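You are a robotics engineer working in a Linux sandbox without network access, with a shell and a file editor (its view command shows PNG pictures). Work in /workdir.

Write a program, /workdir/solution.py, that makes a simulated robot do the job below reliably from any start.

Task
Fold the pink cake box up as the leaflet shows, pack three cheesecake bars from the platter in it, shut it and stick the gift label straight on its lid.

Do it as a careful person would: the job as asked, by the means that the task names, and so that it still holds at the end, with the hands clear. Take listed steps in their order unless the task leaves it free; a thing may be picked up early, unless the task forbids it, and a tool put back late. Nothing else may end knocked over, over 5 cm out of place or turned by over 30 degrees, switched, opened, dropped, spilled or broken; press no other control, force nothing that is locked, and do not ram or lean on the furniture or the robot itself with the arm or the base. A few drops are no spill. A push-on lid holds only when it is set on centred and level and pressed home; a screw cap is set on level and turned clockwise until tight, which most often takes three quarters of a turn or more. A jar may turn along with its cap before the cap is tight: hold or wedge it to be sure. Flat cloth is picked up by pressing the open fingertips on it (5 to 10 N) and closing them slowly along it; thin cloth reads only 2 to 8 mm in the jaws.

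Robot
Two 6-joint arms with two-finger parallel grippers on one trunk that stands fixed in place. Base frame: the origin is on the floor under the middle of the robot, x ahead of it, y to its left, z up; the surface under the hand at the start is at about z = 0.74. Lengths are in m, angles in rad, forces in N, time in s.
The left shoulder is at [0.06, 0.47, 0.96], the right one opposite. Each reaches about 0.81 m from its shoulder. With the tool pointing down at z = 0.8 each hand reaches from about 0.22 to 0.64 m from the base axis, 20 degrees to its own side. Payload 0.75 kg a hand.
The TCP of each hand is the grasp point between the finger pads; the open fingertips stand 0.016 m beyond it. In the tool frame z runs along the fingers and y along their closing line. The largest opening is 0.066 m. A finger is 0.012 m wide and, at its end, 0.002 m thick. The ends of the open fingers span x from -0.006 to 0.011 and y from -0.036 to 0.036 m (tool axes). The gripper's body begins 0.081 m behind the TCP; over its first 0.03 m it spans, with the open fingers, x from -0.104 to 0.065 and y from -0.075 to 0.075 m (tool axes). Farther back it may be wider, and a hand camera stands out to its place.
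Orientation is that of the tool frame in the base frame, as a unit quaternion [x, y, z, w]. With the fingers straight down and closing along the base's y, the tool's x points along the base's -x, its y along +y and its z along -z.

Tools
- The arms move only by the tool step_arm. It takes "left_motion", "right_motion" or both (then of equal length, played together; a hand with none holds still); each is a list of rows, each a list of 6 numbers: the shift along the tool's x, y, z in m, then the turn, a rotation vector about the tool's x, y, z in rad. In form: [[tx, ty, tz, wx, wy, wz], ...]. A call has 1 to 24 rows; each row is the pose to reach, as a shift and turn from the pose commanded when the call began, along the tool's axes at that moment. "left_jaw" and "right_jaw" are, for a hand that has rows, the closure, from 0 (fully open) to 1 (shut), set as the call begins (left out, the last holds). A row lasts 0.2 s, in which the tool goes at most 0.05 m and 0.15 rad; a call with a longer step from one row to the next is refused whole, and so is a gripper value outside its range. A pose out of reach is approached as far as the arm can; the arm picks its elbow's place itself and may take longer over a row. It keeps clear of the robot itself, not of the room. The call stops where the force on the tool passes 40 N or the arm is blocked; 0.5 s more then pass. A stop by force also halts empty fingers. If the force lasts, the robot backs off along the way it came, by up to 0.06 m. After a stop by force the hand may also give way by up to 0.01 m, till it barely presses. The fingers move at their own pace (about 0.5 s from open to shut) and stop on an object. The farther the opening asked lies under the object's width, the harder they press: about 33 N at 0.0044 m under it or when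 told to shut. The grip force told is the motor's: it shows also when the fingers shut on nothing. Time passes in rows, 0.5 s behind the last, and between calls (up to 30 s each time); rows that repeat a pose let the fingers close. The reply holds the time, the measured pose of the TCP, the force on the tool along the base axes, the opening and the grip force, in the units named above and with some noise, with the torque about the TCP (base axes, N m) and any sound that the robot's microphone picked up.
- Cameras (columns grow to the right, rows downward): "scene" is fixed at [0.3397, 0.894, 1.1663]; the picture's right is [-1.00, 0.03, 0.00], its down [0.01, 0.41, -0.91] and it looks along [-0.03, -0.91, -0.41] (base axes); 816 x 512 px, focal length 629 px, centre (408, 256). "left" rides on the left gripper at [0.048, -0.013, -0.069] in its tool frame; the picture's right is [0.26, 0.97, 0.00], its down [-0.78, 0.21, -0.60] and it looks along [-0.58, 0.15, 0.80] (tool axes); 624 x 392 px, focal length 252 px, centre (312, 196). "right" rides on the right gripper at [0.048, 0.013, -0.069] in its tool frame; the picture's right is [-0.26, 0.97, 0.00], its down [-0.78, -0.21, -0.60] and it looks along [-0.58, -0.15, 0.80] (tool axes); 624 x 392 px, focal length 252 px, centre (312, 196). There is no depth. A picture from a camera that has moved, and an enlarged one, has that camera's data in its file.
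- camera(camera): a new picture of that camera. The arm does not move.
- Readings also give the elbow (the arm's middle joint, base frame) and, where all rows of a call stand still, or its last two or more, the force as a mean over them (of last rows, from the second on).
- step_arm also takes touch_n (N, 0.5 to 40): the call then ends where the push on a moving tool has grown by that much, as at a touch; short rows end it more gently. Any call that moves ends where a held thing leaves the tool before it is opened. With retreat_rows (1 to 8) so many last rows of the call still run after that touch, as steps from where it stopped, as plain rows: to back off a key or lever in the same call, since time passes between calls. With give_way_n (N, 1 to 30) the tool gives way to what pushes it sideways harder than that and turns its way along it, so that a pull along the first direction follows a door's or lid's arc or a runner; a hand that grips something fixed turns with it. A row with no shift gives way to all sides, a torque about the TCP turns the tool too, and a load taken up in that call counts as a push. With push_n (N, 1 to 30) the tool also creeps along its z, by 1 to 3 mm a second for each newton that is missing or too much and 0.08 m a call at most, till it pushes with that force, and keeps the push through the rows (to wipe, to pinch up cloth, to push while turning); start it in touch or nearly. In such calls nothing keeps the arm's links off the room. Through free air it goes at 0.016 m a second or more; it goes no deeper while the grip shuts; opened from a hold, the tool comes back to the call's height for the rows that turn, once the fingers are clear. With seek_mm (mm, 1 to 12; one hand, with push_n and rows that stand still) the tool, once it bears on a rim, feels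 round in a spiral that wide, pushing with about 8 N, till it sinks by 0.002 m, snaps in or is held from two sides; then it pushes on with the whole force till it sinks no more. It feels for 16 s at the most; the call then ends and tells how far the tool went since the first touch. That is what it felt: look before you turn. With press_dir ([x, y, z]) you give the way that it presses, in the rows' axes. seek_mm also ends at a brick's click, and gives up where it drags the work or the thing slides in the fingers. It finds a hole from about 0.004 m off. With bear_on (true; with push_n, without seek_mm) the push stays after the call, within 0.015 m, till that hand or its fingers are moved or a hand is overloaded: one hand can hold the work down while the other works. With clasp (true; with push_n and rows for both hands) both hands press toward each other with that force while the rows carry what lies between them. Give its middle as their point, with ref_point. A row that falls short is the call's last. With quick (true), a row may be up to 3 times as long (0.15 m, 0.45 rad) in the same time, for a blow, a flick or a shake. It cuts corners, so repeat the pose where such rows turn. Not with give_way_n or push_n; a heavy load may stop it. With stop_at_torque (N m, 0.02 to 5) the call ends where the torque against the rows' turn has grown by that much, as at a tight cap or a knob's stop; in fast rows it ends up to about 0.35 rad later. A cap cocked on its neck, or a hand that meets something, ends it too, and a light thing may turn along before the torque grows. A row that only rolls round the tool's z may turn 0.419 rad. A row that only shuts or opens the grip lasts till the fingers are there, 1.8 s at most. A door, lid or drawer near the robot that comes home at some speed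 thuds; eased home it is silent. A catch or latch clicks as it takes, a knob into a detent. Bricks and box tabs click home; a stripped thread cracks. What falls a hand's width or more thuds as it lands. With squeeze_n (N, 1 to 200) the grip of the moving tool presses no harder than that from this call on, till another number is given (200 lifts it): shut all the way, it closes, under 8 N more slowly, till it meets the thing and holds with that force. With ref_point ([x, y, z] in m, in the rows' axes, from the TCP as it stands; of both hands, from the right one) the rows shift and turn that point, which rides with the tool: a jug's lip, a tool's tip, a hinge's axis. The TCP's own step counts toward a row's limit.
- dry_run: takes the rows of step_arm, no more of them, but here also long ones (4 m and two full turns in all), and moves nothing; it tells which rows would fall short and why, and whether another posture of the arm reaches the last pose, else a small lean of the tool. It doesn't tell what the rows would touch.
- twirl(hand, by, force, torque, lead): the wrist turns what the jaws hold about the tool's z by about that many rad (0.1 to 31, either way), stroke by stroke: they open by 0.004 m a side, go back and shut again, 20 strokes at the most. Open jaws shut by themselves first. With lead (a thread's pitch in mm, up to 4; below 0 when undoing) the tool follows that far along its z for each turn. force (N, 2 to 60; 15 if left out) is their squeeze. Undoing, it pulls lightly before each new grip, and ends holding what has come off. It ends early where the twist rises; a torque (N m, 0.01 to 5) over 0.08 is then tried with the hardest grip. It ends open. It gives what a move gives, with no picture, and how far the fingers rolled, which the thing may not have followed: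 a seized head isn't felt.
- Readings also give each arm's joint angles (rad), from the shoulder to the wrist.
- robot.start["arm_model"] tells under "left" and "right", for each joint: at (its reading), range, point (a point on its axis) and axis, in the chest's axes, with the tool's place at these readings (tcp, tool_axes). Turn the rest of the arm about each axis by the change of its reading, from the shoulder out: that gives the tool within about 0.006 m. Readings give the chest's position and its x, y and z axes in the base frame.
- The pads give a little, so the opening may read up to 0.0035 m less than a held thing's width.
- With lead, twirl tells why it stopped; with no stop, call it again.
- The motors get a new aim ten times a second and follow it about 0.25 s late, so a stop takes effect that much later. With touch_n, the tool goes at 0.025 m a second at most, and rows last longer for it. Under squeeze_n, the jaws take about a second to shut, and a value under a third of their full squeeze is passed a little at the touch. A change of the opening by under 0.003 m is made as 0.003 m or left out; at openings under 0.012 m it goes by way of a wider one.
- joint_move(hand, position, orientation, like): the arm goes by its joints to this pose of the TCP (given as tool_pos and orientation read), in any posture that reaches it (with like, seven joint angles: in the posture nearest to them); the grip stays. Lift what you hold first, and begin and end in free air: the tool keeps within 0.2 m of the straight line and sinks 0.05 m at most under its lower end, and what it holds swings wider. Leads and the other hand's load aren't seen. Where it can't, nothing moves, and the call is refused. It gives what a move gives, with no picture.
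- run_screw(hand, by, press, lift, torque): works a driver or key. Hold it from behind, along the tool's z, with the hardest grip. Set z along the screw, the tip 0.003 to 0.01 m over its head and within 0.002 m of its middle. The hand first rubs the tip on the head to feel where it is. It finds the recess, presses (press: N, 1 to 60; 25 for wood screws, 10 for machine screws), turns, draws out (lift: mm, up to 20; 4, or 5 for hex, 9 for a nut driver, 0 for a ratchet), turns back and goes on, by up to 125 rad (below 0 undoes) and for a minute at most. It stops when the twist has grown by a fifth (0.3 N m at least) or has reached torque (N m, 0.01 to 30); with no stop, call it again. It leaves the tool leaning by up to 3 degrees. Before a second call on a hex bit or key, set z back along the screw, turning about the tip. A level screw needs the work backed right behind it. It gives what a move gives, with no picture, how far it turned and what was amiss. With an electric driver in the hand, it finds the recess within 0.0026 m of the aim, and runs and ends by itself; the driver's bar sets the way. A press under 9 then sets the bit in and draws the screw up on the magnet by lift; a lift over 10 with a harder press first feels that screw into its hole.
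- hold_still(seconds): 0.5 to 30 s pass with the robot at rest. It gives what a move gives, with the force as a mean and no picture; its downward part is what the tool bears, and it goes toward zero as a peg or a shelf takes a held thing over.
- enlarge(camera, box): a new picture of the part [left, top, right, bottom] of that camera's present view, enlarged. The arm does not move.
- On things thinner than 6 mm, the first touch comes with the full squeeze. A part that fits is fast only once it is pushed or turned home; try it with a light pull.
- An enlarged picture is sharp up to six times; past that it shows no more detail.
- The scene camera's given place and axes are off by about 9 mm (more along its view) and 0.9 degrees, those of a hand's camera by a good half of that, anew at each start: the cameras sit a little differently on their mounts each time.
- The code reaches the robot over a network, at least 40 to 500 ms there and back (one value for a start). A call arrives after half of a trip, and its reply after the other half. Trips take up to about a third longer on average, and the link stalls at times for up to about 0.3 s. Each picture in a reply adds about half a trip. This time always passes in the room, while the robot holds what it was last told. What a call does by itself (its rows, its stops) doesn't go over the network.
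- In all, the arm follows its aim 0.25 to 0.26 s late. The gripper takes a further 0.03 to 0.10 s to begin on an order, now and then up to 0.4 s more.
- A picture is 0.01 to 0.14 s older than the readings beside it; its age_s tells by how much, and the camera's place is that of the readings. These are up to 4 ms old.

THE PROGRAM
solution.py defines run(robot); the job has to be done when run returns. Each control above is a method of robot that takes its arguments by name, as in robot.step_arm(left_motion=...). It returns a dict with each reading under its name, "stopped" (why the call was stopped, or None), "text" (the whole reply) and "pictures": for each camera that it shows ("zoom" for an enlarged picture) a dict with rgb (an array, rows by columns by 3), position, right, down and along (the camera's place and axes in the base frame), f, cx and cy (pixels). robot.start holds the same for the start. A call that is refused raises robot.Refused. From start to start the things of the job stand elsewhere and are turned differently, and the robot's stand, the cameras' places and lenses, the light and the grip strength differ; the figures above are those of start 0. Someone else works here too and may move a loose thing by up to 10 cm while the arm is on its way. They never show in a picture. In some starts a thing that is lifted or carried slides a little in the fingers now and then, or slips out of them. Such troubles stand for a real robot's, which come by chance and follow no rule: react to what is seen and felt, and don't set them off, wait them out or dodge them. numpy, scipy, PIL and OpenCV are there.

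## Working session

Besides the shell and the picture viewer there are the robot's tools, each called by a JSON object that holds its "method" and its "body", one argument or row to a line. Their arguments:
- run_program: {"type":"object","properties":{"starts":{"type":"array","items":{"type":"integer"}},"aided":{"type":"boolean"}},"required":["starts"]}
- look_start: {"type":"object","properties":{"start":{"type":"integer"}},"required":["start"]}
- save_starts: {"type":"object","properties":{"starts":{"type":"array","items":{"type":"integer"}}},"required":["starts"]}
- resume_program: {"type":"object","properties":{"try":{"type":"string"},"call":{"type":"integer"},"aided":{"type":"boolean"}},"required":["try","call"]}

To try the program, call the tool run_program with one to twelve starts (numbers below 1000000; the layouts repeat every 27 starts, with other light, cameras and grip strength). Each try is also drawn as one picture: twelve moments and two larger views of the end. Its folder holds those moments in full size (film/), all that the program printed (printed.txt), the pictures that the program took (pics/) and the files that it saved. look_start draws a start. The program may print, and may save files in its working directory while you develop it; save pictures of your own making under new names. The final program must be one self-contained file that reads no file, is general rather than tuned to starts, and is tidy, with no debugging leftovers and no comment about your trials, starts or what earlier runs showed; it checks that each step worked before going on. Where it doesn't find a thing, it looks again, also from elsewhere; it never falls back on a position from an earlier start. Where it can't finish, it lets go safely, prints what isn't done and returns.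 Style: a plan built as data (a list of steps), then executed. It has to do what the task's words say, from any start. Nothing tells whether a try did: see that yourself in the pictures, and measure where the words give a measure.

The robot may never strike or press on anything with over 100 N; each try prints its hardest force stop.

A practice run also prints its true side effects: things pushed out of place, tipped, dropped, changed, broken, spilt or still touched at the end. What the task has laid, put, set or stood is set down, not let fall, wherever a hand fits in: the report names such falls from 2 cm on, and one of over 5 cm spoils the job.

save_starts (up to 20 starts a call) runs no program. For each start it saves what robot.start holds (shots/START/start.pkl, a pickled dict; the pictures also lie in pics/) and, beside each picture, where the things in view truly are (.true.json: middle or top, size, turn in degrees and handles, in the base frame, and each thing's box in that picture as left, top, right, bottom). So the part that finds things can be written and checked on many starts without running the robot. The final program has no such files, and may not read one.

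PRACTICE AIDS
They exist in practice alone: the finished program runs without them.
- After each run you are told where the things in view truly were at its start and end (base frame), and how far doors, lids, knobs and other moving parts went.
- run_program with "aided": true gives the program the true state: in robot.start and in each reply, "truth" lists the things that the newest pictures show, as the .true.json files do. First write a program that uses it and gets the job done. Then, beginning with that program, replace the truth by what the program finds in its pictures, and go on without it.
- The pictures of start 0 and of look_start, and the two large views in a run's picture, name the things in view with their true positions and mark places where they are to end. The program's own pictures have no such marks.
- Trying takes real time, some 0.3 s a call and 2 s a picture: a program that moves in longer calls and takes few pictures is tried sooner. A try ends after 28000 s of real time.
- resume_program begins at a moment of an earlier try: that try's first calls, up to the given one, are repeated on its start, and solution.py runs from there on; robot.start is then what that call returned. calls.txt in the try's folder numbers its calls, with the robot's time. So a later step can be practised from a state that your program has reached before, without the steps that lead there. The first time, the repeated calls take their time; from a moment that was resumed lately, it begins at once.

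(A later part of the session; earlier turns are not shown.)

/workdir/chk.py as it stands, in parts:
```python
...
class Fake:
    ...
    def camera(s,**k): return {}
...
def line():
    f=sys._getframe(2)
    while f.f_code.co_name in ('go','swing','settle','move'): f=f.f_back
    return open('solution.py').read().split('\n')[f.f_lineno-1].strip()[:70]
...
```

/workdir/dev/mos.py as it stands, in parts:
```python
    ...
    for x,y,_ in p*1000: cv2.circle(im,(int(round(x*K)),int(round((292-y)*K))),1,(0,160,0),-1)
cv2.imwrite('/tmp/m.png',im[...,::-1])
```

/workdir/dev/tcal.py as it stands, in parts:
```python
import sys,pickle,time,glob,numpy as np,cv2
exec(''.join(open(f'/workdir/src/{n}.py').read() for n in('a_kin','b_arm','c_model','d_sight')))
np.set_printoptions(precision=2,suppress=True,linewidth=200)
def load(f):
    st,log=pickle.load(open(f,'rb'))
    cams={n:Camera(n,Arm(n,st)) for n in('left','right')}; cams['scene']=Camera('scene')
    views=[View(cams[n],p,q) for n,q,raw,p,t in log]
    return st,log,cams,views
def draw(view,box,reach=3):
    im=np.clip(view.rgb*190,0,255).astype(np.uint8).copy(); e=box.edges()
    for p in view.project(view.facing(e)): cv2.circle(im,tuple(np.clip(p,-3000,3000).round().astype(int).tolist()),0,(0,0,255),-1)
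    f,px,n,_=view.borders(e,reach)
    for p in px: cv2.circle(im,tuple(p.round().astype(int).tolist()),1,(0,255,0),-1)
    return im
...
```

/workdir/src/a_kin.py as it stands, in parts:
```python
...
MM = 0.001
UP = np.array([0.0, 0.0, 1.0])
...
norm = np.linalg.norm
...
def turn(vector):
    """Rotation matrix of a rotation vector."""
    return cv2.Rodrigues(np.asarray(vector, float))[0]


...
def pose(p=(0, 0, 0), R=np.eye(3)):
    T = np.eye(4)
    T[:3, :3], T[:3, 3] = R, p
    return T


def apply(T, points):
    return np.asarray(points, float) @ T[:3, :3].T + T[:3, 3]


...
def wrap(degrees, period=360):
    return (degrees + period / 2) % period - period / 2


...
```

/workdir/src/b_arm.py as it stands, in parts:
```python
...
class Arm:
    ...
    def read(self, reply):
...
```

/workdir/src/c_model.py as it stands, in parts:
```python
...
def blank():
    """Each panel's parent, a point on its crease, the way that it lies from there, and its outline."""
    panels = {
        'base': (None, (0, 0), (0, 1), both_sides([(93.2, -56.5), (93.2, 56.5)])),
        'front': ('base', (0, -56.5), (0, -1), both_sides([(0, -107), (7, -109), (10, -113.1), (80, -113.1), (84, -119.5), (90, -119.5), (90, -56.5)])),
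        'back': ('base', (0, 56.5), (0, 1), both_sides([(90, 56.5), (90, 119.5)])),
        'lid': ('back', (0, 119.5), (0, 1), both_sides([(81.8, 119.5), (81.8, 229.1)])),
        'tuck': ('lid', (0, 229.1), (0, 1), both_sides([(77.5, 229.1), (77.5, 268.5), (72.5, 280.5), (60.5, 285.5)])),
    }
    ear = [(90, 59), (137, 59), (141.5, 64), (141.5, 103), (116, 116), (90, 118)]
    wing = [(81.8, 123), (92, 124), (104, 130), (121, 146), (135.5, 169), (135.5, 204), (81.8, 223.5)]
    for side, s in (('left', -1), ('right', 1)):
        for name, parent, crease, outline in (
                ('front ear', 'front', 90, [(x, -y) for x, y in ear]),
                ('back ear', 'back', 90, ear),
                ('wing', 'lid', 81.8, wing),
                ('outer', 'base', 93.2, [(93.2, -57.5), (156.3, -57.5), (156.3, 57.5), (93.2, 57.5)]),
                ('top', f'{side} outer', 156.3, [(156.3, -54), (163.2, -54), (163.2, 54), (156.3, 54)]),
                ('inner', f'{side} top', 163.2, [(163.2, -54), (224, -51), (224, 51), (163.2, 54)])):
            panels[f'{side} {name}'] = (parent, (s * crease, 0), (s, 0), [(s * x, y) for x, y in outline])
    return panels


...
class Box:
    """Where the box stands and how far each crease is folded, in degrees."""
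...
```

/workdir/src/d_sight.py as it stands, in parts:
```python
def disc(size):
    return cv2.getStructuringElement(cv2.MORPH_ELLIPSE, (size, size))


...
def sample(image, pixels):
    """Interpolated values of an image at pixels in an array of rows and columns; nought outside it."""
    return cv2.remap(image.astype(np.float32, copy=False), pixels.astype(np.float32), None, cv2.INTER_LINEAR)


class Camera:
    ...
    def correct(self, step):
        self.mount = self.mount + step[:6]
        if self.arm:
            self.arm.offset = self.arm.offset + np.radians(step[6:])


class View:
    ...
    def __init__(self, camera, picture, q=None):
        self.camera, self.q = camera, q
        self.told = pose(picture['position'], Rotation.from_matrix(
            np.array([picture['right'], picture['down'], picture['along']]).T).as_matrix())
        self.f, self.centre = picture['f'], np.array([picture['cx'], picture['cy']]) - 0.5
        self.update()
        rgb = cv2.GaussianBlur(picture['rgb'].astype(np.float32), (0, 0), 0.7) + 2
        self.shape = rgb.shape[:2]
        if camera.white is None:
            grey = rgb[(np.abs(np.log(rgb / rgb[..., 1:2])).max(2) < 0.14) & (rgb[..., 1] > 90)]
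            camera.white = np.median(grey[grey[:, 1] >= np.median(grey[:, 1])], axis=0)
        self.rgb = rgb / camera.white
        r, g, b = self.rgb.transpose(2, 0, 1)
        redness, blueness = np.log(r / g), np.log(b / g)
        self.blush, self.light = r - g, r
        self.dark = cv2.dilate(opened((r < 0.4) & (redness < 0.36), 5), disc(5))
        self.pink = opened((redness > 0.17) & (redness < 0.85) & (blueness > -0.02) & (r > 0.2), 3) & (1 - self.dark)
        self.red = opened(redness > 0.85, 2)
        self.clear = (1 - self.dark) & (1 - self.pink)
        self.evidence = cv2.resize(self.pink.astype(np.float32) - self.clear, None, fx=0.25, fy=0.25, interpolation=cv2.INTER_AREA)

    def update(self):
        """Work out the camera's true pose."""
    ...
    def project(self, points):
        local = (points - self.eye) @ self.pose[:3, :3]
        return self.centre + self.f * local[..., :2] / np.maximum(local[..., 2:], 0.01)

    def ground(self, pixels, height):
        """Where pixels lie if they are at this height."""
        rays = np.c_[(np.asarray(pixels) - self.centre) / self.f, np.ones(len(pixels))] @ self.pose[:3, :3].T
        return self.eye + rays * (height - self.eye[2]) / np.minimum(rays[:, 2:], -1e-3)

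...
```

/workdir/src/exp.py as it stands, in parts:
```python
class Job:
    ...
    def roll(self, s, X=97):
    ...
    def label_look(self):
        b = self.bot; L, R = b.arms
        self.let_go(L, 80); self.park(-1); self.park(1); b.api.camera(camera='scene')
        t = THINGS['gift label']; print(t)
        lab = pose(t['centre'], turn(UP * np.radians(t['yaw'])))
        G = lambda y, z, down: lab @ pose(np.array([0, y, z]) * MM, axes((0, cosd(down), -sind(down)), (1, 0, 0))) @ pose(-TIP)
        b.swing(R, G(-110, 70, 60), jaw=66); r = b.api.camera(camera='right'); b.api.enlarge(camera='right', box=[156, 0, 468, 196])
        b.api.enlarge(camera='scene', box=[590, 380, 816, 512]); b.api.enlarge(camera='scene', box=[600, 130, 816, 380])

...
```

```bash
cd /workdir && cat runs/02[6-8]_start5/printed.txt | cut -c1-200 | head -30; for r in 037 050 052; do cat runs/${r}_start5/printed.txt | cut -c1-170; done
```

```text
resume /workdir/ck/19.00_0.3956_0.2888.pkl /workdir/ck/19.00_0.3958_0.2888.pkl
  hold [-182.    -2.6    4.3] [ 0.8 -2.   7.7]
  hold [181.2  -0.5   3.6] [-0.3  0.2  7.8]
  dragged [array([-3.6,  2.7, -0.8]), array([ 4.7, -1.1, -1.3])] [ 2.2 -1.5  1.4] [-2.2  0.6  3.8]
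  dragged [array([-1.7,  3.8, -0.9]), array([ 3.2, -1.2, -1.5])] [ 3.6 -0.4  6.5] [-3.9 -2.8  6. ]
== call 28 t=44 next 3:tuck |  | ([0.289, 0.002, 0.742], -81.0, 0)
  hold [ 18.2 203.1   5.3] [-0.2  1.8 16.5]
  pry (-20, -10) 10 moved 6.5 [-9.3 -4.5 11. ] [(6.9, 0.2, -1, 14), (-0.2, 0.7, 9, 15), (-1.1, 0.7, 6, 5), (-42.2, 26.8, 3, -2)] 

== call 52 t=80 next 4:shift |  | ([0.292, -0.004, 0.742], -80.0, 0)
  hold [-183.9   -1.5    4.2] [-0.4 -1.1  9.3]
  hold [180.3  -1.    3.6] [0.2 0.7 8.8]
  dragged [array([ 3.4,  4.1, -1.2]), array([ 1.8, -1.6, -1.4])] [-3.3 -0.2  7.3] [-2.8  0.2  6.4]
  dragged [array([ 2.2,  4.1, -1. ]), array([ 2.8, -2. , -1.3])] [-5.   0.7  8. ] [-3.9  0.   6.7]
  dragged [array([ 0.6,  4.9, -1.4]), array([ 2.1, -1.8, -1.6])] [-4.1  0.2  8.2] [-4.5 -0.3  8.9]
  dragged [array([ 1.5,  5.7, -1.3]), array([ 0.8, -1.5, -1.5])] [-3.6  0.1  8. ] [-5.4 -1.9 10.8]
  dragged [array([ 0.9,  5.7, -1.3]), array([ 1.6, -1.5, -1.4])] [-5.1  1.9 11.2] [-6.1 -0.8 10.8]
== call 73 t=111 next 5:front |  | ([0.359, -0.001, 0.741], -89.0, 0)
  hold [-40.5  14.6   4.3] [-0.7  3.  21. ]
  pry (10, 10) 11 moved 10.1 [6.3 0.5 5.9] [(6.2, 0.4, -2, 14), (-0.2, 0.4, 12, 15), (-7.9, 0.3, 7, 1), (-45.3, 50.9, 1, -1)] 

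== call 93 t=142 next 6:flap |  | ([0.359, -0.004, 0.742], -85.0, 0)
  hold [-50.2  -2.4   4.4] [-2.9  2.4 18.8]
  pry (-10, 0) 10 moved 17.8 [-1.7  2.1  0.8] [(8.5, 0.3, 1, 18), (-0.2, 0.4, 10, 15), (-8.0, 1.0, 6, 0), (-42.4, 54.8, 1, -1)] 

== call 115 t=170 next 7:flap |  | ([0.364, -0.002, 0.741], -85.0, 0)
  hold [49.1 -0.7  3.7] [-0.2  0.8 17.4]
  pry (10, 0) 10 moved 9.7 [-3.  -6.5  7.5] [(7.0, 0.4, 1, 19), (-0.0, 0.5, 10, 18), (-4.4, 0.7, 6, 0), (-41.8, 57.8, 1, 0)] LWT=7
LWT=7
== call 139 t=199 next 8:end | LWT=7 | ([0.365, -0.002, 0.741], -85.0, 0)
resume /workdir/ck/195.90_0.3399_0.3480.pkl /workdir/ck/195.90_0.3398_0.3482.pkl
  rock [-0.4,3.4 60.0,1.1 w60.4 F-0,26 T-0.79 FW=46 LIW=22] [-0.7,4.5 40.3,45.5 w58.0 F3,20 T-0.23 FW=46 LIW=22 RIW=47] FW=46 LIW=22 RIW=22
== call 135 t=224 next 9:park | FW=46 LIW=22 RIW=22 | ([0.365, 0.002, 0.742], -90.0, 0)
== call 137 t=226 next 10:seesaw | FW=46 LIW=22 RIW=22 | ([0.365, 0.002, 0.742], -90.0, 0)
   -109 71 78 F 3 -1 -1 BW=2 FW=27 LBE=19 LIW=22 | 357 1 768 -89 28
0.0019
== call 150 t=249 next 11:back_wall | BW=2 LBE=19 LIW=22 RIW=22 | ([0.357, 0.001, 0.768], -90.0, 28)
   -110 35 30 F 4 -4 5 BW=147 FW=36 LBE=-28 LIW=22 LOW=3 RIW=22 | 369 3 746 -90 3
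   -108 63 37 F -3 0 5 BW=90 LBE=-3 LIW=22 LOW=3 RIW=22 | 350 11 746 -101 3
== call 157 t=267 next 12:fold_back_ear | BW=90 LBE=-3 LIW=22 LOW=3 RIW=22 | ([0.35, 0.011, 0.746], -101.0, 3)
  hold [135.  -23.9   3.3] [ 1.34357127  2.54208135 19.46911397]
   -103 47 37 F -1 1 1 LBE=40 LIW=21 RBE=-10 RIW=22 | 353 9 741 -102 0
   -87 39 38 F 1 -2 0 BW=91 LBE=85 LIW=21 RBE=-10 RIW=22 | 353 9 742 -102 0
   -68 44 39 F -1 -3 2 BW=90 LBE=138 L=-4 RBE=-10 RIW=22 | 351 10 742 -101 0
   -68 44 39 F -2 -3 4 BW=90 LBE=138 L=-4 RBE=-10 RIW=22 | 351 11 741 -101 0
   -115 -1 146 F 0 -2 -1 FW=36 LBE=76 RBE=-10 RIW=22 | 353 10 742 -102 0
   -197 -63 186 F 1 -1 -2 FW=36 RBE=-10 RIW=22 | 352 9 742 -102 0
== call 181 t=307 next 13:fold_back_ear | FW=36 RBE=-10 RIW=22 | ([0.352, 0.009, 0.742], -102.0, 0)
  hold [-134.3  -24.     4. ] [ 0.36001615 -1.00795058 19.8042275 ]
   99 59 43 F 0 0 0 BW=62 LBE=76 LIW=21 RBE=-7 RIW=22 | 350 12 742 -102 0
0.0
   97 45 43 F -2 -1 1 LBE=76 LIW=21 RBE=-7 RIW=22 | 350 12 742 -102 0
   88 38 40 F -1 -2 1 BW=62 LBE=76 LIW=21 RBE=-7 RIW=22 | 350 12 742 -102 0
Traceback (most recent call last):
  File "solution.py", line 533, in run
    getattr(job, name)(*args)
    ~~~~~~~~~~~~~~~~~~^^^^^^^
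  File "solution.py", line 399, in fold_back_ear
    b.go(arm, *[self.back_ear(s, e) for e in es], push=0); self.peek(arm, arm.name)
    ~~~~^^^^^^^^^^^^^^^^^^^^^^^^^^^^^^^^^^^^^^^^^^^^^^^^^
  File "solution.py", line 250, in go
    self.move({arm: list(path)}, None if jaw is None else {arm: jaw}, **options)
    ~~~~~~~~~^^^^^^^^^^^^^^^^^^^^^^^^^^^^^^^^^^^^^^^^^^^^^^^^^^^^^^^^^^^^^^^^^^^
  File "solution.py", line 225, in move
    plans = {arm: arm.lead(path) for arm, path in paths.items()}
                  ~~~~~~~~^^^^^^
  File "solution.py", line 175, in lead
    raise Trouble(f'the {self.name} arm cannot reach {T[:3, 3].round(3)}')
<run_path>.Trouble: the right arm cannot reach [ 0.376 -0.066  0.79 ]
resume /workdir/ck/249.40_0.4557_0.2800.pkl /workdir/ck/249.40_0.4558_0.2801.pkl
   -109 38 32 F 2 -1 4 BW=139 FW=36 LBE=-21 LIW=22 RIW=22 | 371 2 742 -89 0
   44 21 42 F 0 0 2 BW=140 FW=36 LBE=-21 LIW=22 RBE=-9 | 370 3 741 -89 0
   44 21 41 F 0 1 3 BW=140 FW=36 LBE=-13 RBE=-9 | 370 3 741 -89 0
   44 20 36 F 1 2 21 BW=145 FW=36 LBE=-18 RBE=-17 | 370 3 741 -89 0
   44 15 29 F 1 3 12 BW=153 FW=36 LBE=-46 LIW=21 RBE=-46 | 370 3 741 -89 0
   49 23 36 F -1 0 1 BW=142 FW=36 LBE=-22 RBE=-22 | 369 1 741 -90 0
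   -109 36 32 F -2 2 3 BW=141 LBE=-22 LIW=21 RBE=-22 | 369 0 741 -90 0
0.0018
   -110 62 38 F -3 1 6 BW=93 LBE=-4 LIW=21 RBE=-22 RIW=22 | 373 -2 743 -89 1
   -115 59 39 F 3 -1 1 BW=93 LBE=-8 LIW=21 RBE=-22 RIW=22 | 348 -3 743 -84 1
== call 177 t=292 next 12:fold_back_ear | BW=93 LBE=-8 LIW=21 RBE=-22 RIW=22 | ([0.348, -0.003, 0.743], -84.0, 1)
   TEXT 181 step_arm ['stops so far: 1, the hardest at 42 N', 'stopped in row 1 (right hand): the force on the tool passed its limit at 42 N (the readings are from after 
Traceback (most recent call last):
  File "solution.py", line 566, in run
    getattr(job, name)(*args)
    ~~~~~~~~~~~~~~~~~~^^^^^^^
  File "solution.py", line 414, in fold_back_ear
    self.hold(other, -s * 135, -22, (0, 0), (-s, 0), force=22)
    ~~~~~~~~~^^^^^^^^^^^^^^^^^^^^^^^^^^^^^^^^^^^^^^^^^^^^^^^^^
  File "solution.py", line 308, in hold
    b.settle(arm, self.at((x, y, 15), lean, mount))
    ~~~~~~~~^^^^^^^^^^^^^^^^^^^^^^^^^^^^^^^^^^^^^^^
  File "solution.py", line 265, in settle
    self.go(arm, arm.goal, learn=True)
    ~~~~~~~^^^^^^^^^^^^^^^^^^^^^^^^^^^
  File "solution.py", line 258, in go
    self.move({arm: list(path)}, None if jaw is None else {arm: jaw}, **options)
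    ~~~~~~~~~^^^^^^^^^^^^^^^^^^^^^^^^^^^^^^^^^^^^^^^^^^^^^^^^^^^^^^^^^^^^^^^^^^^
  File "solution.py", line 246, in move
    raise Trouble(f'a move fell short: {reply["stopped"] or "out of reach"}')
<run_path>.Trouble: a move fell short: stopped in row 1 (right hand): the force on the tool passed its limit at 42 N (the readings are from after the stop); the commanded
resume /workdir/ck/291.90_0.4038_0.3680.pkl /workdir/ck/291.90_0.4039_0.3681.pkl
  hold [137.8 -26.5   3.4] [ 0.95183658  0.69689072 19.54895513]
   -68 40 40 F -1 -4 3 BW=90 LBE=138 RBE=-22 RIW=22 | 347 -2 741 -84 0
   -85 33 39 F -2 -3 -1 BW=90 LBE=93 RBE=-22 RIW=22 | 349 -2 741 -85 0
   -93 45 40 F 0 -1 -1 BW=90 LBE=81 LIW=21 RBE=-22 RIW=22 | 349 -2 742 -85 0
   -96 -13 126 F 0 -2 -1 LBE=81 RBE=-22 RIW=22 | 349 -2 742 -85 0
   -219 -78 172 F 0 -1 -1 BW=90 FW=37 RBE=-22 RIW=22 | 349 -3 741 -85 0
== call 203 t=330 next 13:fold_back_ear | BW=90 FW=37 RBE=-22 RIW=22 | ([0.349, -0.003, 0.741], -85.0, 0)
  hold [-138.4  -25.5    4.3] [-0.6665562   1.47431176 18.32400037]
   107 60 39 F -2 -3 2 BW=90 LBE=81 LIW=21 RBE=-10 RIW=22 | 350 -5 742 -85 0
0.0018
   79 47 38 F -2 -1 2 BW=89 LBE=81 LIW=21 L=-12 RBE=140 | 350 -5 741 -85 0
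   91 40 37 F 0 1 0 BW=89 LBE=81 LIW=21 RBE=93 RIW=22 | 350 -5 742 -85 0
   91 39 36 F 1 2 -1 BW=89 LBE=81 LIW=21 RBE=82 RIW=22 | 350 -5 742 -85 0
   99 -16 128 F 2 2 -2 LBE=81 LIW=21 RBE=82 | 350 -5 742 -85 0
   219 -78 172 F 0 1 -1 FW=37 LBE=81 LIW=21 | 350 -4 742 -85 0
== call 246 t=403 next 14:front_push | FW=37 LBE=81 LIW=21 | ([0.35, -0.004, 0.742], -85.0, 0)
  hold [139.4   1.6   5.1] [ 0.34926677  0.31186191 23.87828471]
   38 -127 19 F 0 0 0 BW=89 FW=37 LBE=81 RBE=82 RIW=22 | 350 -4 741 -85 0
   44 -29 29 F -14 16 22 BW=89 FW=142 LBE=81 LFE=-8 RBE=82 RFE=-8 RIW=22 | 351 -4 741 -85 0
   45 -25 25 F -9 7 11 BW=89 FW=150 LBE=81 LFE=-33 RBE=82 RFE=-33 RIW=22 | 352 -4 741 -85 0
   37 -85 107 F 0 0 -2 BW=89 FW=89 LBE=81 LFE=-16 RBE=82 RFE=-16 RIW=22 | 352 -4 741 -85 0
== call 264 t=453 next 15:fold_front_ear | BW=89 FW=89 LBE=81 LFE=-16 RBE=82 RFE=-16 RIW=22 | ([0.352, -0.004, 0.741], -85.0, 0)
   -117 -56 38 F 1 0 5 FW=89 LBE=81 LIW=21 RBE=82 RFE=-16 RIW=22 | 351 -4 741 -85 0
0.0018
   -68 -37 39 F -3 7 4 BW=89 FW=85 LBE=81 LFE=135 RBE=82 RFE=-15 RIW=22 | 352 -4 741 -86 0
   -90 -27 112 F 0 0 -1 FW=87 LBE=81 LFE=80 RBE=82 RFE=-15 RIW=22 | 352 -4 741 -86 0
== call 280 t=485 next 16:fold_front_ear | FW=87 LBE=81 LFE=80 RBE=82 RFE=-15 RIW=22 | ([0.352, -0.004, 0.741], -86.0, 0)
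  hold [-137.9  -25.2    4.4] [-0.01793282  0.12386106 24.49963114]
   118 -56 38 F -1 0 7 FW=90 LBE=81 LFE=80 LIW=21 RBE=82 RIW=22 | 352 -5 742 -86 0
0.0018
   73 -30 39 F -3 -7 6 FW=86 LBE=81 LFE=80 LIW=21 RBE=82 RFE=130 RIW=22 | 357 -2 742 -84 0
   92 -23 111 F 0 0 0 FW=88 LBE=81 LFE=80 LIW=21 RBE=82 RFE=77 | 357 -2 742 -84 0
== call 306 t=538 next 17:lift_side | FW=88 LBE=81 LFE=80 LIW=21 RBE=82 RFE=77 | ([0.357, -0.002, 0.742], -84.0, 0)
  hold [ 56.6 -22.    4.2] [ 0.73989669 -1.76031519 24.30019961]
   -165 -4 47 F 3 -6 -2 4.0 None 74.4 87.2 79.5 80.6 1.9
   -100 -3 111 F -3 5 2 83.9 None 10.3 83.6 88.4 88.3 1.9
   -147 -5 95 F 0 0 0 44.7 -1.0 23.7 83.5 79.6 None 55.9
== call 332 t=589 next 18:crease_top | FW=84 LFE=80 LIW=24 LOW=45 RBE=82 RFE=68 | ([0.355, -0.001, 0.741], -83.0, 0)
   -138 -9 47 F 0 0 1 44.7 -1.0 23.8 83.5 79.6 80.8 55.9
   -116 -7 63 F 0 3 1 69.8 0.8 9.3 81.7 85.1 85.0 2.2
   -149 -7 32 F 0 1 2 25.2 86.5 11.5 81.7 79.6 80.8 2.2
   -118 -8 119 F 0 0 -2 None None 23.1 81.7 79.6 80.8 30.3
== call 347 t=608 next 19:end | BW=81 FW=82 LBE=81 LFE=80 LIW=23 RBE=82 RFE=68 | ([0.355, -0.001, 0.741], -83.0, 0)
```

```bash
cd /workdir && sed -i "s/both_sides(\[(0, -107), (7, -109), (10, -113.1), (80, -113.1), (84, -119.5), (90, -119.5), (90, -56.5)\])/both_sides([(4, -109), (9, -113), (11, -119.5), (90, -119.5), (90, -56.5)])/; s/(77.5, 268.5), (72.5, 280.5), (60.5, 285.5)/(77.5, 266), (75.5, 275), (69, 283), (59, 285.5)/; s/(137, 59), (141.5, 64)/(138, 59.5), (141.5, 63)/; s/ear = \[(90, 59)/ear = [(90, 59.5)/; s/(92, 124), (104, 130), (121, 146)/(92, 124), (104, 130.5), (113, 138), (121, 147)/" src/c_model.py && python3 dev/tcal.py runs/074_start*/log.pkl | grep -v 'scene\|left\|right' && cat > dev/rect2.py <<'E'
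import sys; sys.path.insert(0,'dev')
from tcal import *
rows=[]
for f in sys.argv[1:]:
    st,log,cams,views=load(f); place,err=pickle.load(open(f.replace('log.pkl','cal.pkl'),'rb')); box=Box(*place)
    for n,c in cams.items(): c.correct(err[n])
    for v in views: v.update()
    X,Y=np.mgrid[0.82:0.5:-0.0016,0.35:-0.35:-0.0016]; P=np.dstack([X,Y,0*X+.74])
    ims=[sample(views[i].rgb,views[i].project(P)) for i in(2,3,12)]
    t=[x for l in log for x in ((l[4] or {}).get('things',[]) if isinstance(l[4],dict) else l[4] or []) if x['name']=='gift label'][0]
    L=pose(t['centre'],turn(UP*np.radians(t['yaw']))); Y,X=np.mgrid[0.12:-0.08:-0.001,-0.1:0.1:0.001]; P=apply(L,np.dstack([X,Y,0*X]))
    ims+=[sample(views[i].rgb,views[i].project(P)) for i in(1,12)]
    rows.append(np.hstack([i[:200] for i in ims]))
cv2.imwrite('/tmp/m.png',np.clip(np.vstack(rows)*200,0,255).astype(np.uint8)[...,::-1])
E
python3 dev/rect2.py runs/074_start*/log.pkl
```

```text
runs/074_start0/log.pkl t 4.1 box err [-1.63  2.45  0.74] [0.5  0.48 0.08] 0.99
   rms [0.15 0.22 0.2  0.25 0.21 0.18 0.23 0.27 0.24 0.17 0.34 0.32 0.19] [76, 86, 91, 79, 111, 84, 95, 91, 149, 92, 68, 67, 167]
runs/074_start2/log.pkl t 3.5 box err [3.43 0.33 0.54] [0.42 0.47 0.06] 0.99
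   rms [0.25 0.22 0.27 0.27 0.23 0.21 0.29 0.27 0.28 0.42 0.25 0.24 0.13] [115, 110, 140, 141, 223, 156, 154, 115, 123, 110, 172, 135, 198]
runs/074_start7/log.pkl t 3.4 box err [-0.19 -3.01 -0.39] [0.43 0.45 0.07] 0.95
   rms [0.31 0.23 0.28 0.22 0.17 0.29 0.29 0.27 0.35 0.28 0.26 0.23 0.17] [133, 85, 124, 119, 138, 172, 107, 99, 123, 129, 127, 131, 229]
runs/074_start9/log.pkl t 3.4 box err [ 0.23 -3.63 -1.16] [0.5  0.57 0.07] 0.97
   rms [0.24 0.33 0.22 0.23 0.21 0.17 0.26 0.17 0.12 0.36 0.31 0.23 0.15] [128, 50, 110, 106, 117, 159, 63, 45, 65, 121, 104, 100, 184]
```

View /tmp/m.png

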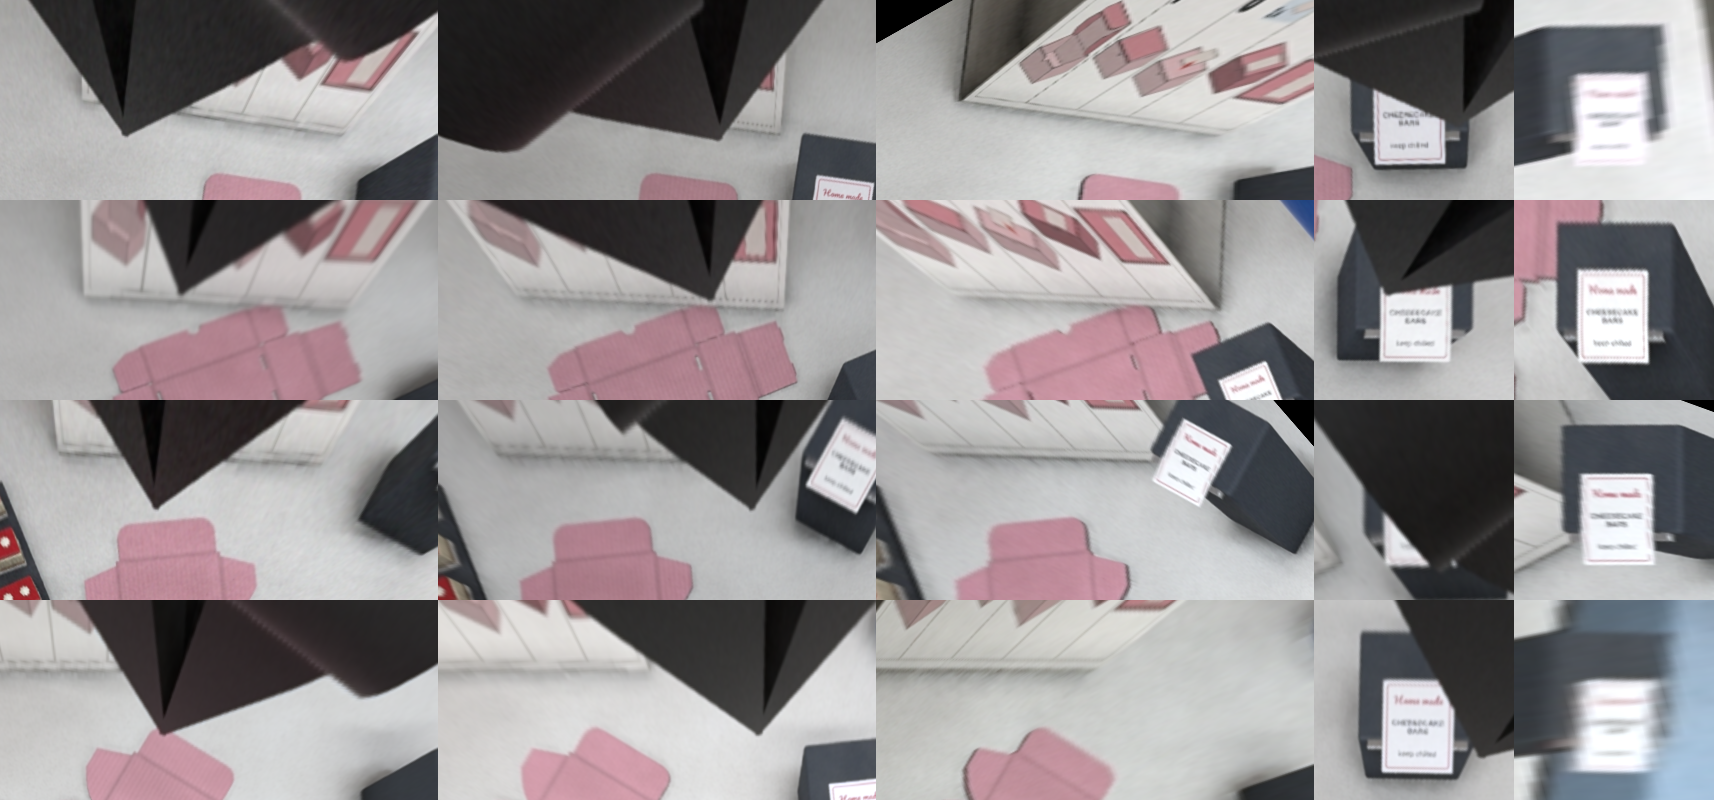

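```bash
cd /workdir && cat > src/e_things.py <<'E'


BAR = np.array([86, 40, 25])  # mm
LABEL = np.array([70, 90])
FEEDER_TOP = 0.815


def flat(x, y, z, yaw):
    return pose([x, y, z], turn(UP * np.radians(yaw)))


def yaw_of(T):
    return np.degrees(np.arctan2(T[1, 0], T[0, 0]))


def plane(x, y, z):
    """A grid of level points, from two slices."""
    x, y = np.mgrid[x, y]
    return np.dstack([x, y, np.full(x.shape, z)])


def red_patches(view):
    """The red patches on the table, each as the frame (x along it) and the size in mm of its outline."""
    patches = []
    mask = cv2.morphologyEx(view.red, cv2.MORPH_CLOSE, disc(3))
    for contour in cv2.findContours(mask, cv2.RETR_EXTERNAL, cv2.CHAIN_APPROX_NONE)[0]:
        points = view.ground(contour[:, 0], TABLE + 0.029)[:, :2]
        (x, y), size, yaw = cv2.minAreaRect((points / MM).astype(np.float32))
        if 150 < x < 720 and -200 < y < 750 and min(size) > 12:
            patches.append((flat(x * MM, y * MM, TABLE, yaw + 90 * (size[1] > size[0])), np.sort(size)[::-1]))
    return patches


def find_bars(view):
    """The bars whose red tops are seen whole."""
    return [frame for frame, size in red_patches(view) if np.abs(size - BAR[:2]).max() < 9]


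def label_contrast(view, frames):
    """For labels in these frames, by how much each side is whiter just inside it than just outside."""
    t = np.linspace(-0.85, 0.85, 14)
    sides = [(np.c_[t, 0 * t + s], (0, s)) for s in (-1, 1)] + [(np.c_[0 * t + s, t], (s, 0)) for s in (-1, 1)]
    points = np.array([[np.c_[side * LABEL / 2 + d * np.array(out), 0 * t] for side, out in sides] for d in (-1.2, 1.2)]) * MM
    seen = sample(view.whiteness, np.array([view.project(apply(T, points.reshape(-1, 3))) for T in frames]))
    seen = seen.reshape(len(frames), 2, 4, -1).mean(3)
    return seen[:, 0] - seen[:, 1]


def refine_label(view, frame):
    """The label's frame near a guess, and the contrast along its weakest side but the near one."""
    moves = np.mgrid[-2:3, -2:3, -2:3].reshape(3, -1).T
    for step in (3, 1.5, 1.5, 0.5):
        frames = [frame @ flat(x * MM, y * MM, 0, yaw) for x, y, yaw in moves * step]
        contrast = label_contrast(view, frames)
        best = contrast.sum(1).argmax()
        frame = frames[best]
    return frame, contrast[best, 1:].min()


def find_label(view):
    """The label on its feeder, with y toward the top of its text, or None."""
    spots = plane(slice(0.1, 0.82, 0.003), slice(-0.68, -0.05, 0.003), FEEDER_TOP)
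    pixels = view.project(spots)
    image = np.minimum(sample(view.whiteness, pixels), 0.9) + 0.5 * (1 - sample(np.ones(view.shape), pixels))
    offsets, best = plane(slice(-108, 109, 3), slice(-108, 109, 3), 0), (-np.inf, None)
    for yaw in range(-156, -23, 4):
        x, y, _ = (offsets @ turn(UP * np.radians(yaw))).transpose(2, 0, 1)
        label = (np.abs(x) < 35) & (np.abs(y) < 45)
        feeder = (np.abs(x) < 52) & (np.abs(y - 35) < 52) & ~label
        score = cv2.filter2D(image, -1, label / label.sum() - feeder / feeder.sum())
        if score.max() > best[0]:
            best = score.max(), flat(*spots.reshape(-1, 3)[score.argmax()], yaw)
    frame, contrast = refine_label(view, best[1])
    return frame if best[0] > 0.45 and contrast > 0.2 else None


def find_leaflet(views):
    """A frame on the shadow where the leaflet's stand meets the table, with x pointing away, or None."""
    spots = plane(slice(0.5, 0.86, 0.002), slice(-0.3, 0.3, 0.004), TABLE)
    shade = count = 0
    for view in views:
        pixels = view.project(spots)
        light = cv2.blur(sample(view.light, pixels), (3, 2))
        clear = cv2.erode((sample(view.clear, pixels) > 0.9).astype(np.uint8), np.ones((15, 3)))
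        dip = np.minimum(np.roll(light, 6, 0), np.roll(light, -5, 0)) - light
        shade, count = shade + clear * np.clip(dip, -0.05, 0.1), count + clear
    shade = shade / (count + 0.5)
    rows, columns = np.indices(shade.shape)
    lines = [(sample(shade, np.dstack([columns, rows + slope * spots[..., 1] / 0.002])).mean(1), slope)
             for slope in np.arange(-0.25, 0.25, 0.01)]
    depth, slope = max(lines, key=lambda line: line[0].max())
    return flat(spots[depth.argmax(), 0, 0] - 0.003, 0, TABLE, -np.degrees(np.arctan(slope))) if depth.max() > 0.01 else None
E
python3 - <<'E'
import re
p='/workdir/src/d_sight.py'; s=open(p).read()
s=s.replace("self.blush, self.light = r - g, r","self.blush, self.light, self.whiteness = r - g, r, np.minimum(g, b)")
open(p,'w').write(s)
p='/workdir/dev/tcal.py'; s=open(p).read()
s=s.replace("'d_sight')","'d_sight','e_things')")
s=s.replace("def draw(","""def loadcal(f):
    st,log,cams,views=load(f); place,err=pickle.load(open(f.replace('log.pkl','cal.pkl'),'rb'))
    for n,c in cams.items(): c.correct(err[n])
    for v in views: v.update()
    return st,log,cams,views,Box(*place)
def draw(""")
open(p,'w').write(s)
E
cat > dev/tthings.py <<'E'
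import sys; sys.path.insert(0,'dev')
from tcal import *
for f in sys.argv[1:]:
    st,log,cams,views,box=loadcal(f)
    T=[x for l in log for x in (l[4]['things'] if isinstance(l[4],dict) else l[4] or [])]
    L=find_leaflet(views); print(f,'leaflet',L[0,3].round(3),yaw_of(L).round(1))
    t=[x for x in T if x['name']=='gift label'][0]
    for i,v in enumerate(views):
        t0=time.time(); l=find_label(v)
        if l is not None: print('  label view',i,v.camera.name,((l[:3,3]-t['centre'])*1000)[:2],round(yaw_of(l)-t['yaw'],1),label_contrast(v,[l]))
        for b,size in red_patches(v):
            x=min((x for x in T if x['name']=='cheesecake bar'),key=lambda x:norm(b[:2,3]-x['centre'][:2]))
            if i in(0,2,12): print('     bar',i,((b[:2,3]-x['centre'][:2])*1000).round(),round(wrap(yaw_of(b)-x['yaw'],180)),size.round(),end='')
        if i in(0,2,12): print()
E
python3 dev/tthings.py runs/074_start*/log.pkl
```

```text
runs/074_start0/log.pkl leaflet 0.627 -7.4
     bar 0 [-4.  5.] 0 [81. 36.]     bar 0 [-5.  4.] 1 [82. 37.]     bar 0 [-6.  3.] 1 [83. 38.]
     bar 2 [13.  2.] 21 [80. 25.]
     bar 12 [18. 36.] 67 [38. 16.]     bar 12 [-4.  6.] 0 [82. 37.]     bar 12 [-5.  8.] 1 [83. 37.]
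runs/074_start2/log.pkl leaflet 0.651 -2.9
     bar 0 [3. 1.] 0 [82. 33.]     bar 0 [4. 2.] 0 [83. 36.]     bar 0 [4. 2.] 0 [83. 37.]
  label view 1 right [-16.13  -7.97] -0.5 [[-0.01  0.3   0.46  0.29]]

  label view 12 scene [2.87 3.1 ] 0.0 [[0.48 0.26 0.57 0.65]]

runs/074_start7/log.pkl leaflet 0.723 -2.3
     bar 0 [ 5. -2.] 0 [82. 36.]
     bar 2 [ 3. -5.] 0 [83. 35.]     bar 2 [ 3. -4.] 1 [83. 38.]     bar 2 [ 2. -4.] 1 [83. 38.]
  label view 12 scene [-0.37 -3.35] 0.0 [[0.18 0.69 0.23 0.36]]

runs/074_start9/log.pkl leaflet 0.703 -0.0
     bar 0 [ 5. -5.] -1 [82. 34.]     bar 0 [ 4. -3.] 0 [83. 37.]     bar 0 [ 4. -3.] 0 [83. 37.]

     bar 12 [ 1. -5.] 0 [82. 37.]     bar 12 [ 0. -3.] 1 [82. 37.]     bar 12 [ 2. -2.] -1 [79. 36.]
```

```bash
cd /workdir && cat > /tmp/t.py <<'E'
import sys; sys.path.insert(0,'dev')
from tcal import *
for f,i in (('runs/074_start2/log.pkl',12),('runs/074_start7/log.pkl',12),('runs/074_start2/log.pkl',1)):
    st,log,cams,views,box=loadcal(f); v=views[i]; l=find_label(v)
    t=np.linspace(-.8,.8,30); d=np.arange(-9,4,1.)
    for name,P in (('x+',lambda d:np.c_[35+d+0*t,45*t]),('x-',lambda d:np.c_[-35-d+0*t,45*t]),('y+',lambda d:np.c_[35*t,45+d+0*t]),('y-',lambda d:np.c_[35*t,-45-d+0*t])):
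        px=np.array([v.project(apply(l,np.c_[P(x),0*t]*MM)) for x in d])
        print(name,sample(v.blush,px).mean(1),sample(v.whiteness,px).mean(1)[5:])
E
python3 /tmp/t.py
```

```text
x+ [-0.01 -0.01  0.    0.02  0.04  0.05  0.04  0.02 -0.   -0.01 -0.01 -0.01 -0.01] [1.09 1.16 1.25 1.2  0.96 0.64 0.43 0.37]
x- [-0.    0.    0.01  0.03  0.05  0.05  0.04  0.02  0.   -0.01 -0.01 -0.01 -0.01] [1.1  1.17 1.22 1.15 0.92 0.64 0.46 0.4 ]
y+ [-0.    0.    0.01  0.02  0.04  0.04  0.04  0.04  0.02  0.01  0.   -0.   -0.01] [1.14 1.13 1.15 1.16 1.11 0.94 0.73 0.54]
y- [-0.01 -0.    0.01  0.02  0.04  0.04  0.04  0.02  0.   -0.01 -0.01 -0.01 -0.01] [1.1  1.16 1.23 1.23 1.09 0.81 0.53 0.34]
x+ [-0.01 -0.    0.    0.01  0.01  0.01  0.01  0.   -0.   -0.01 -0.01 -0.02 -0.02] [1.15 1.15 1.13 1.04 0.9  0.73 0.58 0.48]
x- [-0.    0.    0.01  0.01  0.02  0.02  0.02  0.01  0.01  0.   -0.   -0.01 -0.01] [1.14 1.12 1.11 1.07 0.99 0.88 0.75 0.64]
y+ [-0.01 -0.01  0.    0.03  0.07  0.08  0.05  0.02 -0.01 -0.02 -0.02 -0.02 -0.02] [0.98 1.09 1.21 1.18 0.93 0.58 0.37 0.33]
y- [-0.02 -0.02 -0.02  0.    0.04  0.07  0.07  0.04  0.   -0.01 -0.01 -0.01 -0.01] [1.03 1.02 1.18 1.27 1.23 1.11 1.02 1.  ]
x+ [-0.   -0.   -0.    0.    0.01  0.02  0.01  0.   -0.   -0.   -0.01 -0.01 -0.01] [1.07 1.09 1.12 1.1  0.99 0.84 0.72 0.66]
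x- [-0.   -0.    0.    0.02  0.03  0.04  0.03  0.01 -0.   -0.01 -0.01 -0.01 -0.01] [0.97 1.02 1.09 1.06 0.89 0.64 0.47 0.43]
y+ [-0.01 -0.01 -0.   -0.01 -0.   -0.    0.    0.02  0.04  0.05  0.07  0.07  0.06] [1.2  1.18 1.13 1.02 0.88 0.75 0.66 0.6 ]
y- [-0. -0. -0. -0. -0. -0. -0. -0. -0. -0. -0. -0. -0.] [0.88 0.88 0.89 0.89 0.89 0.9  0.91 0.91]
```

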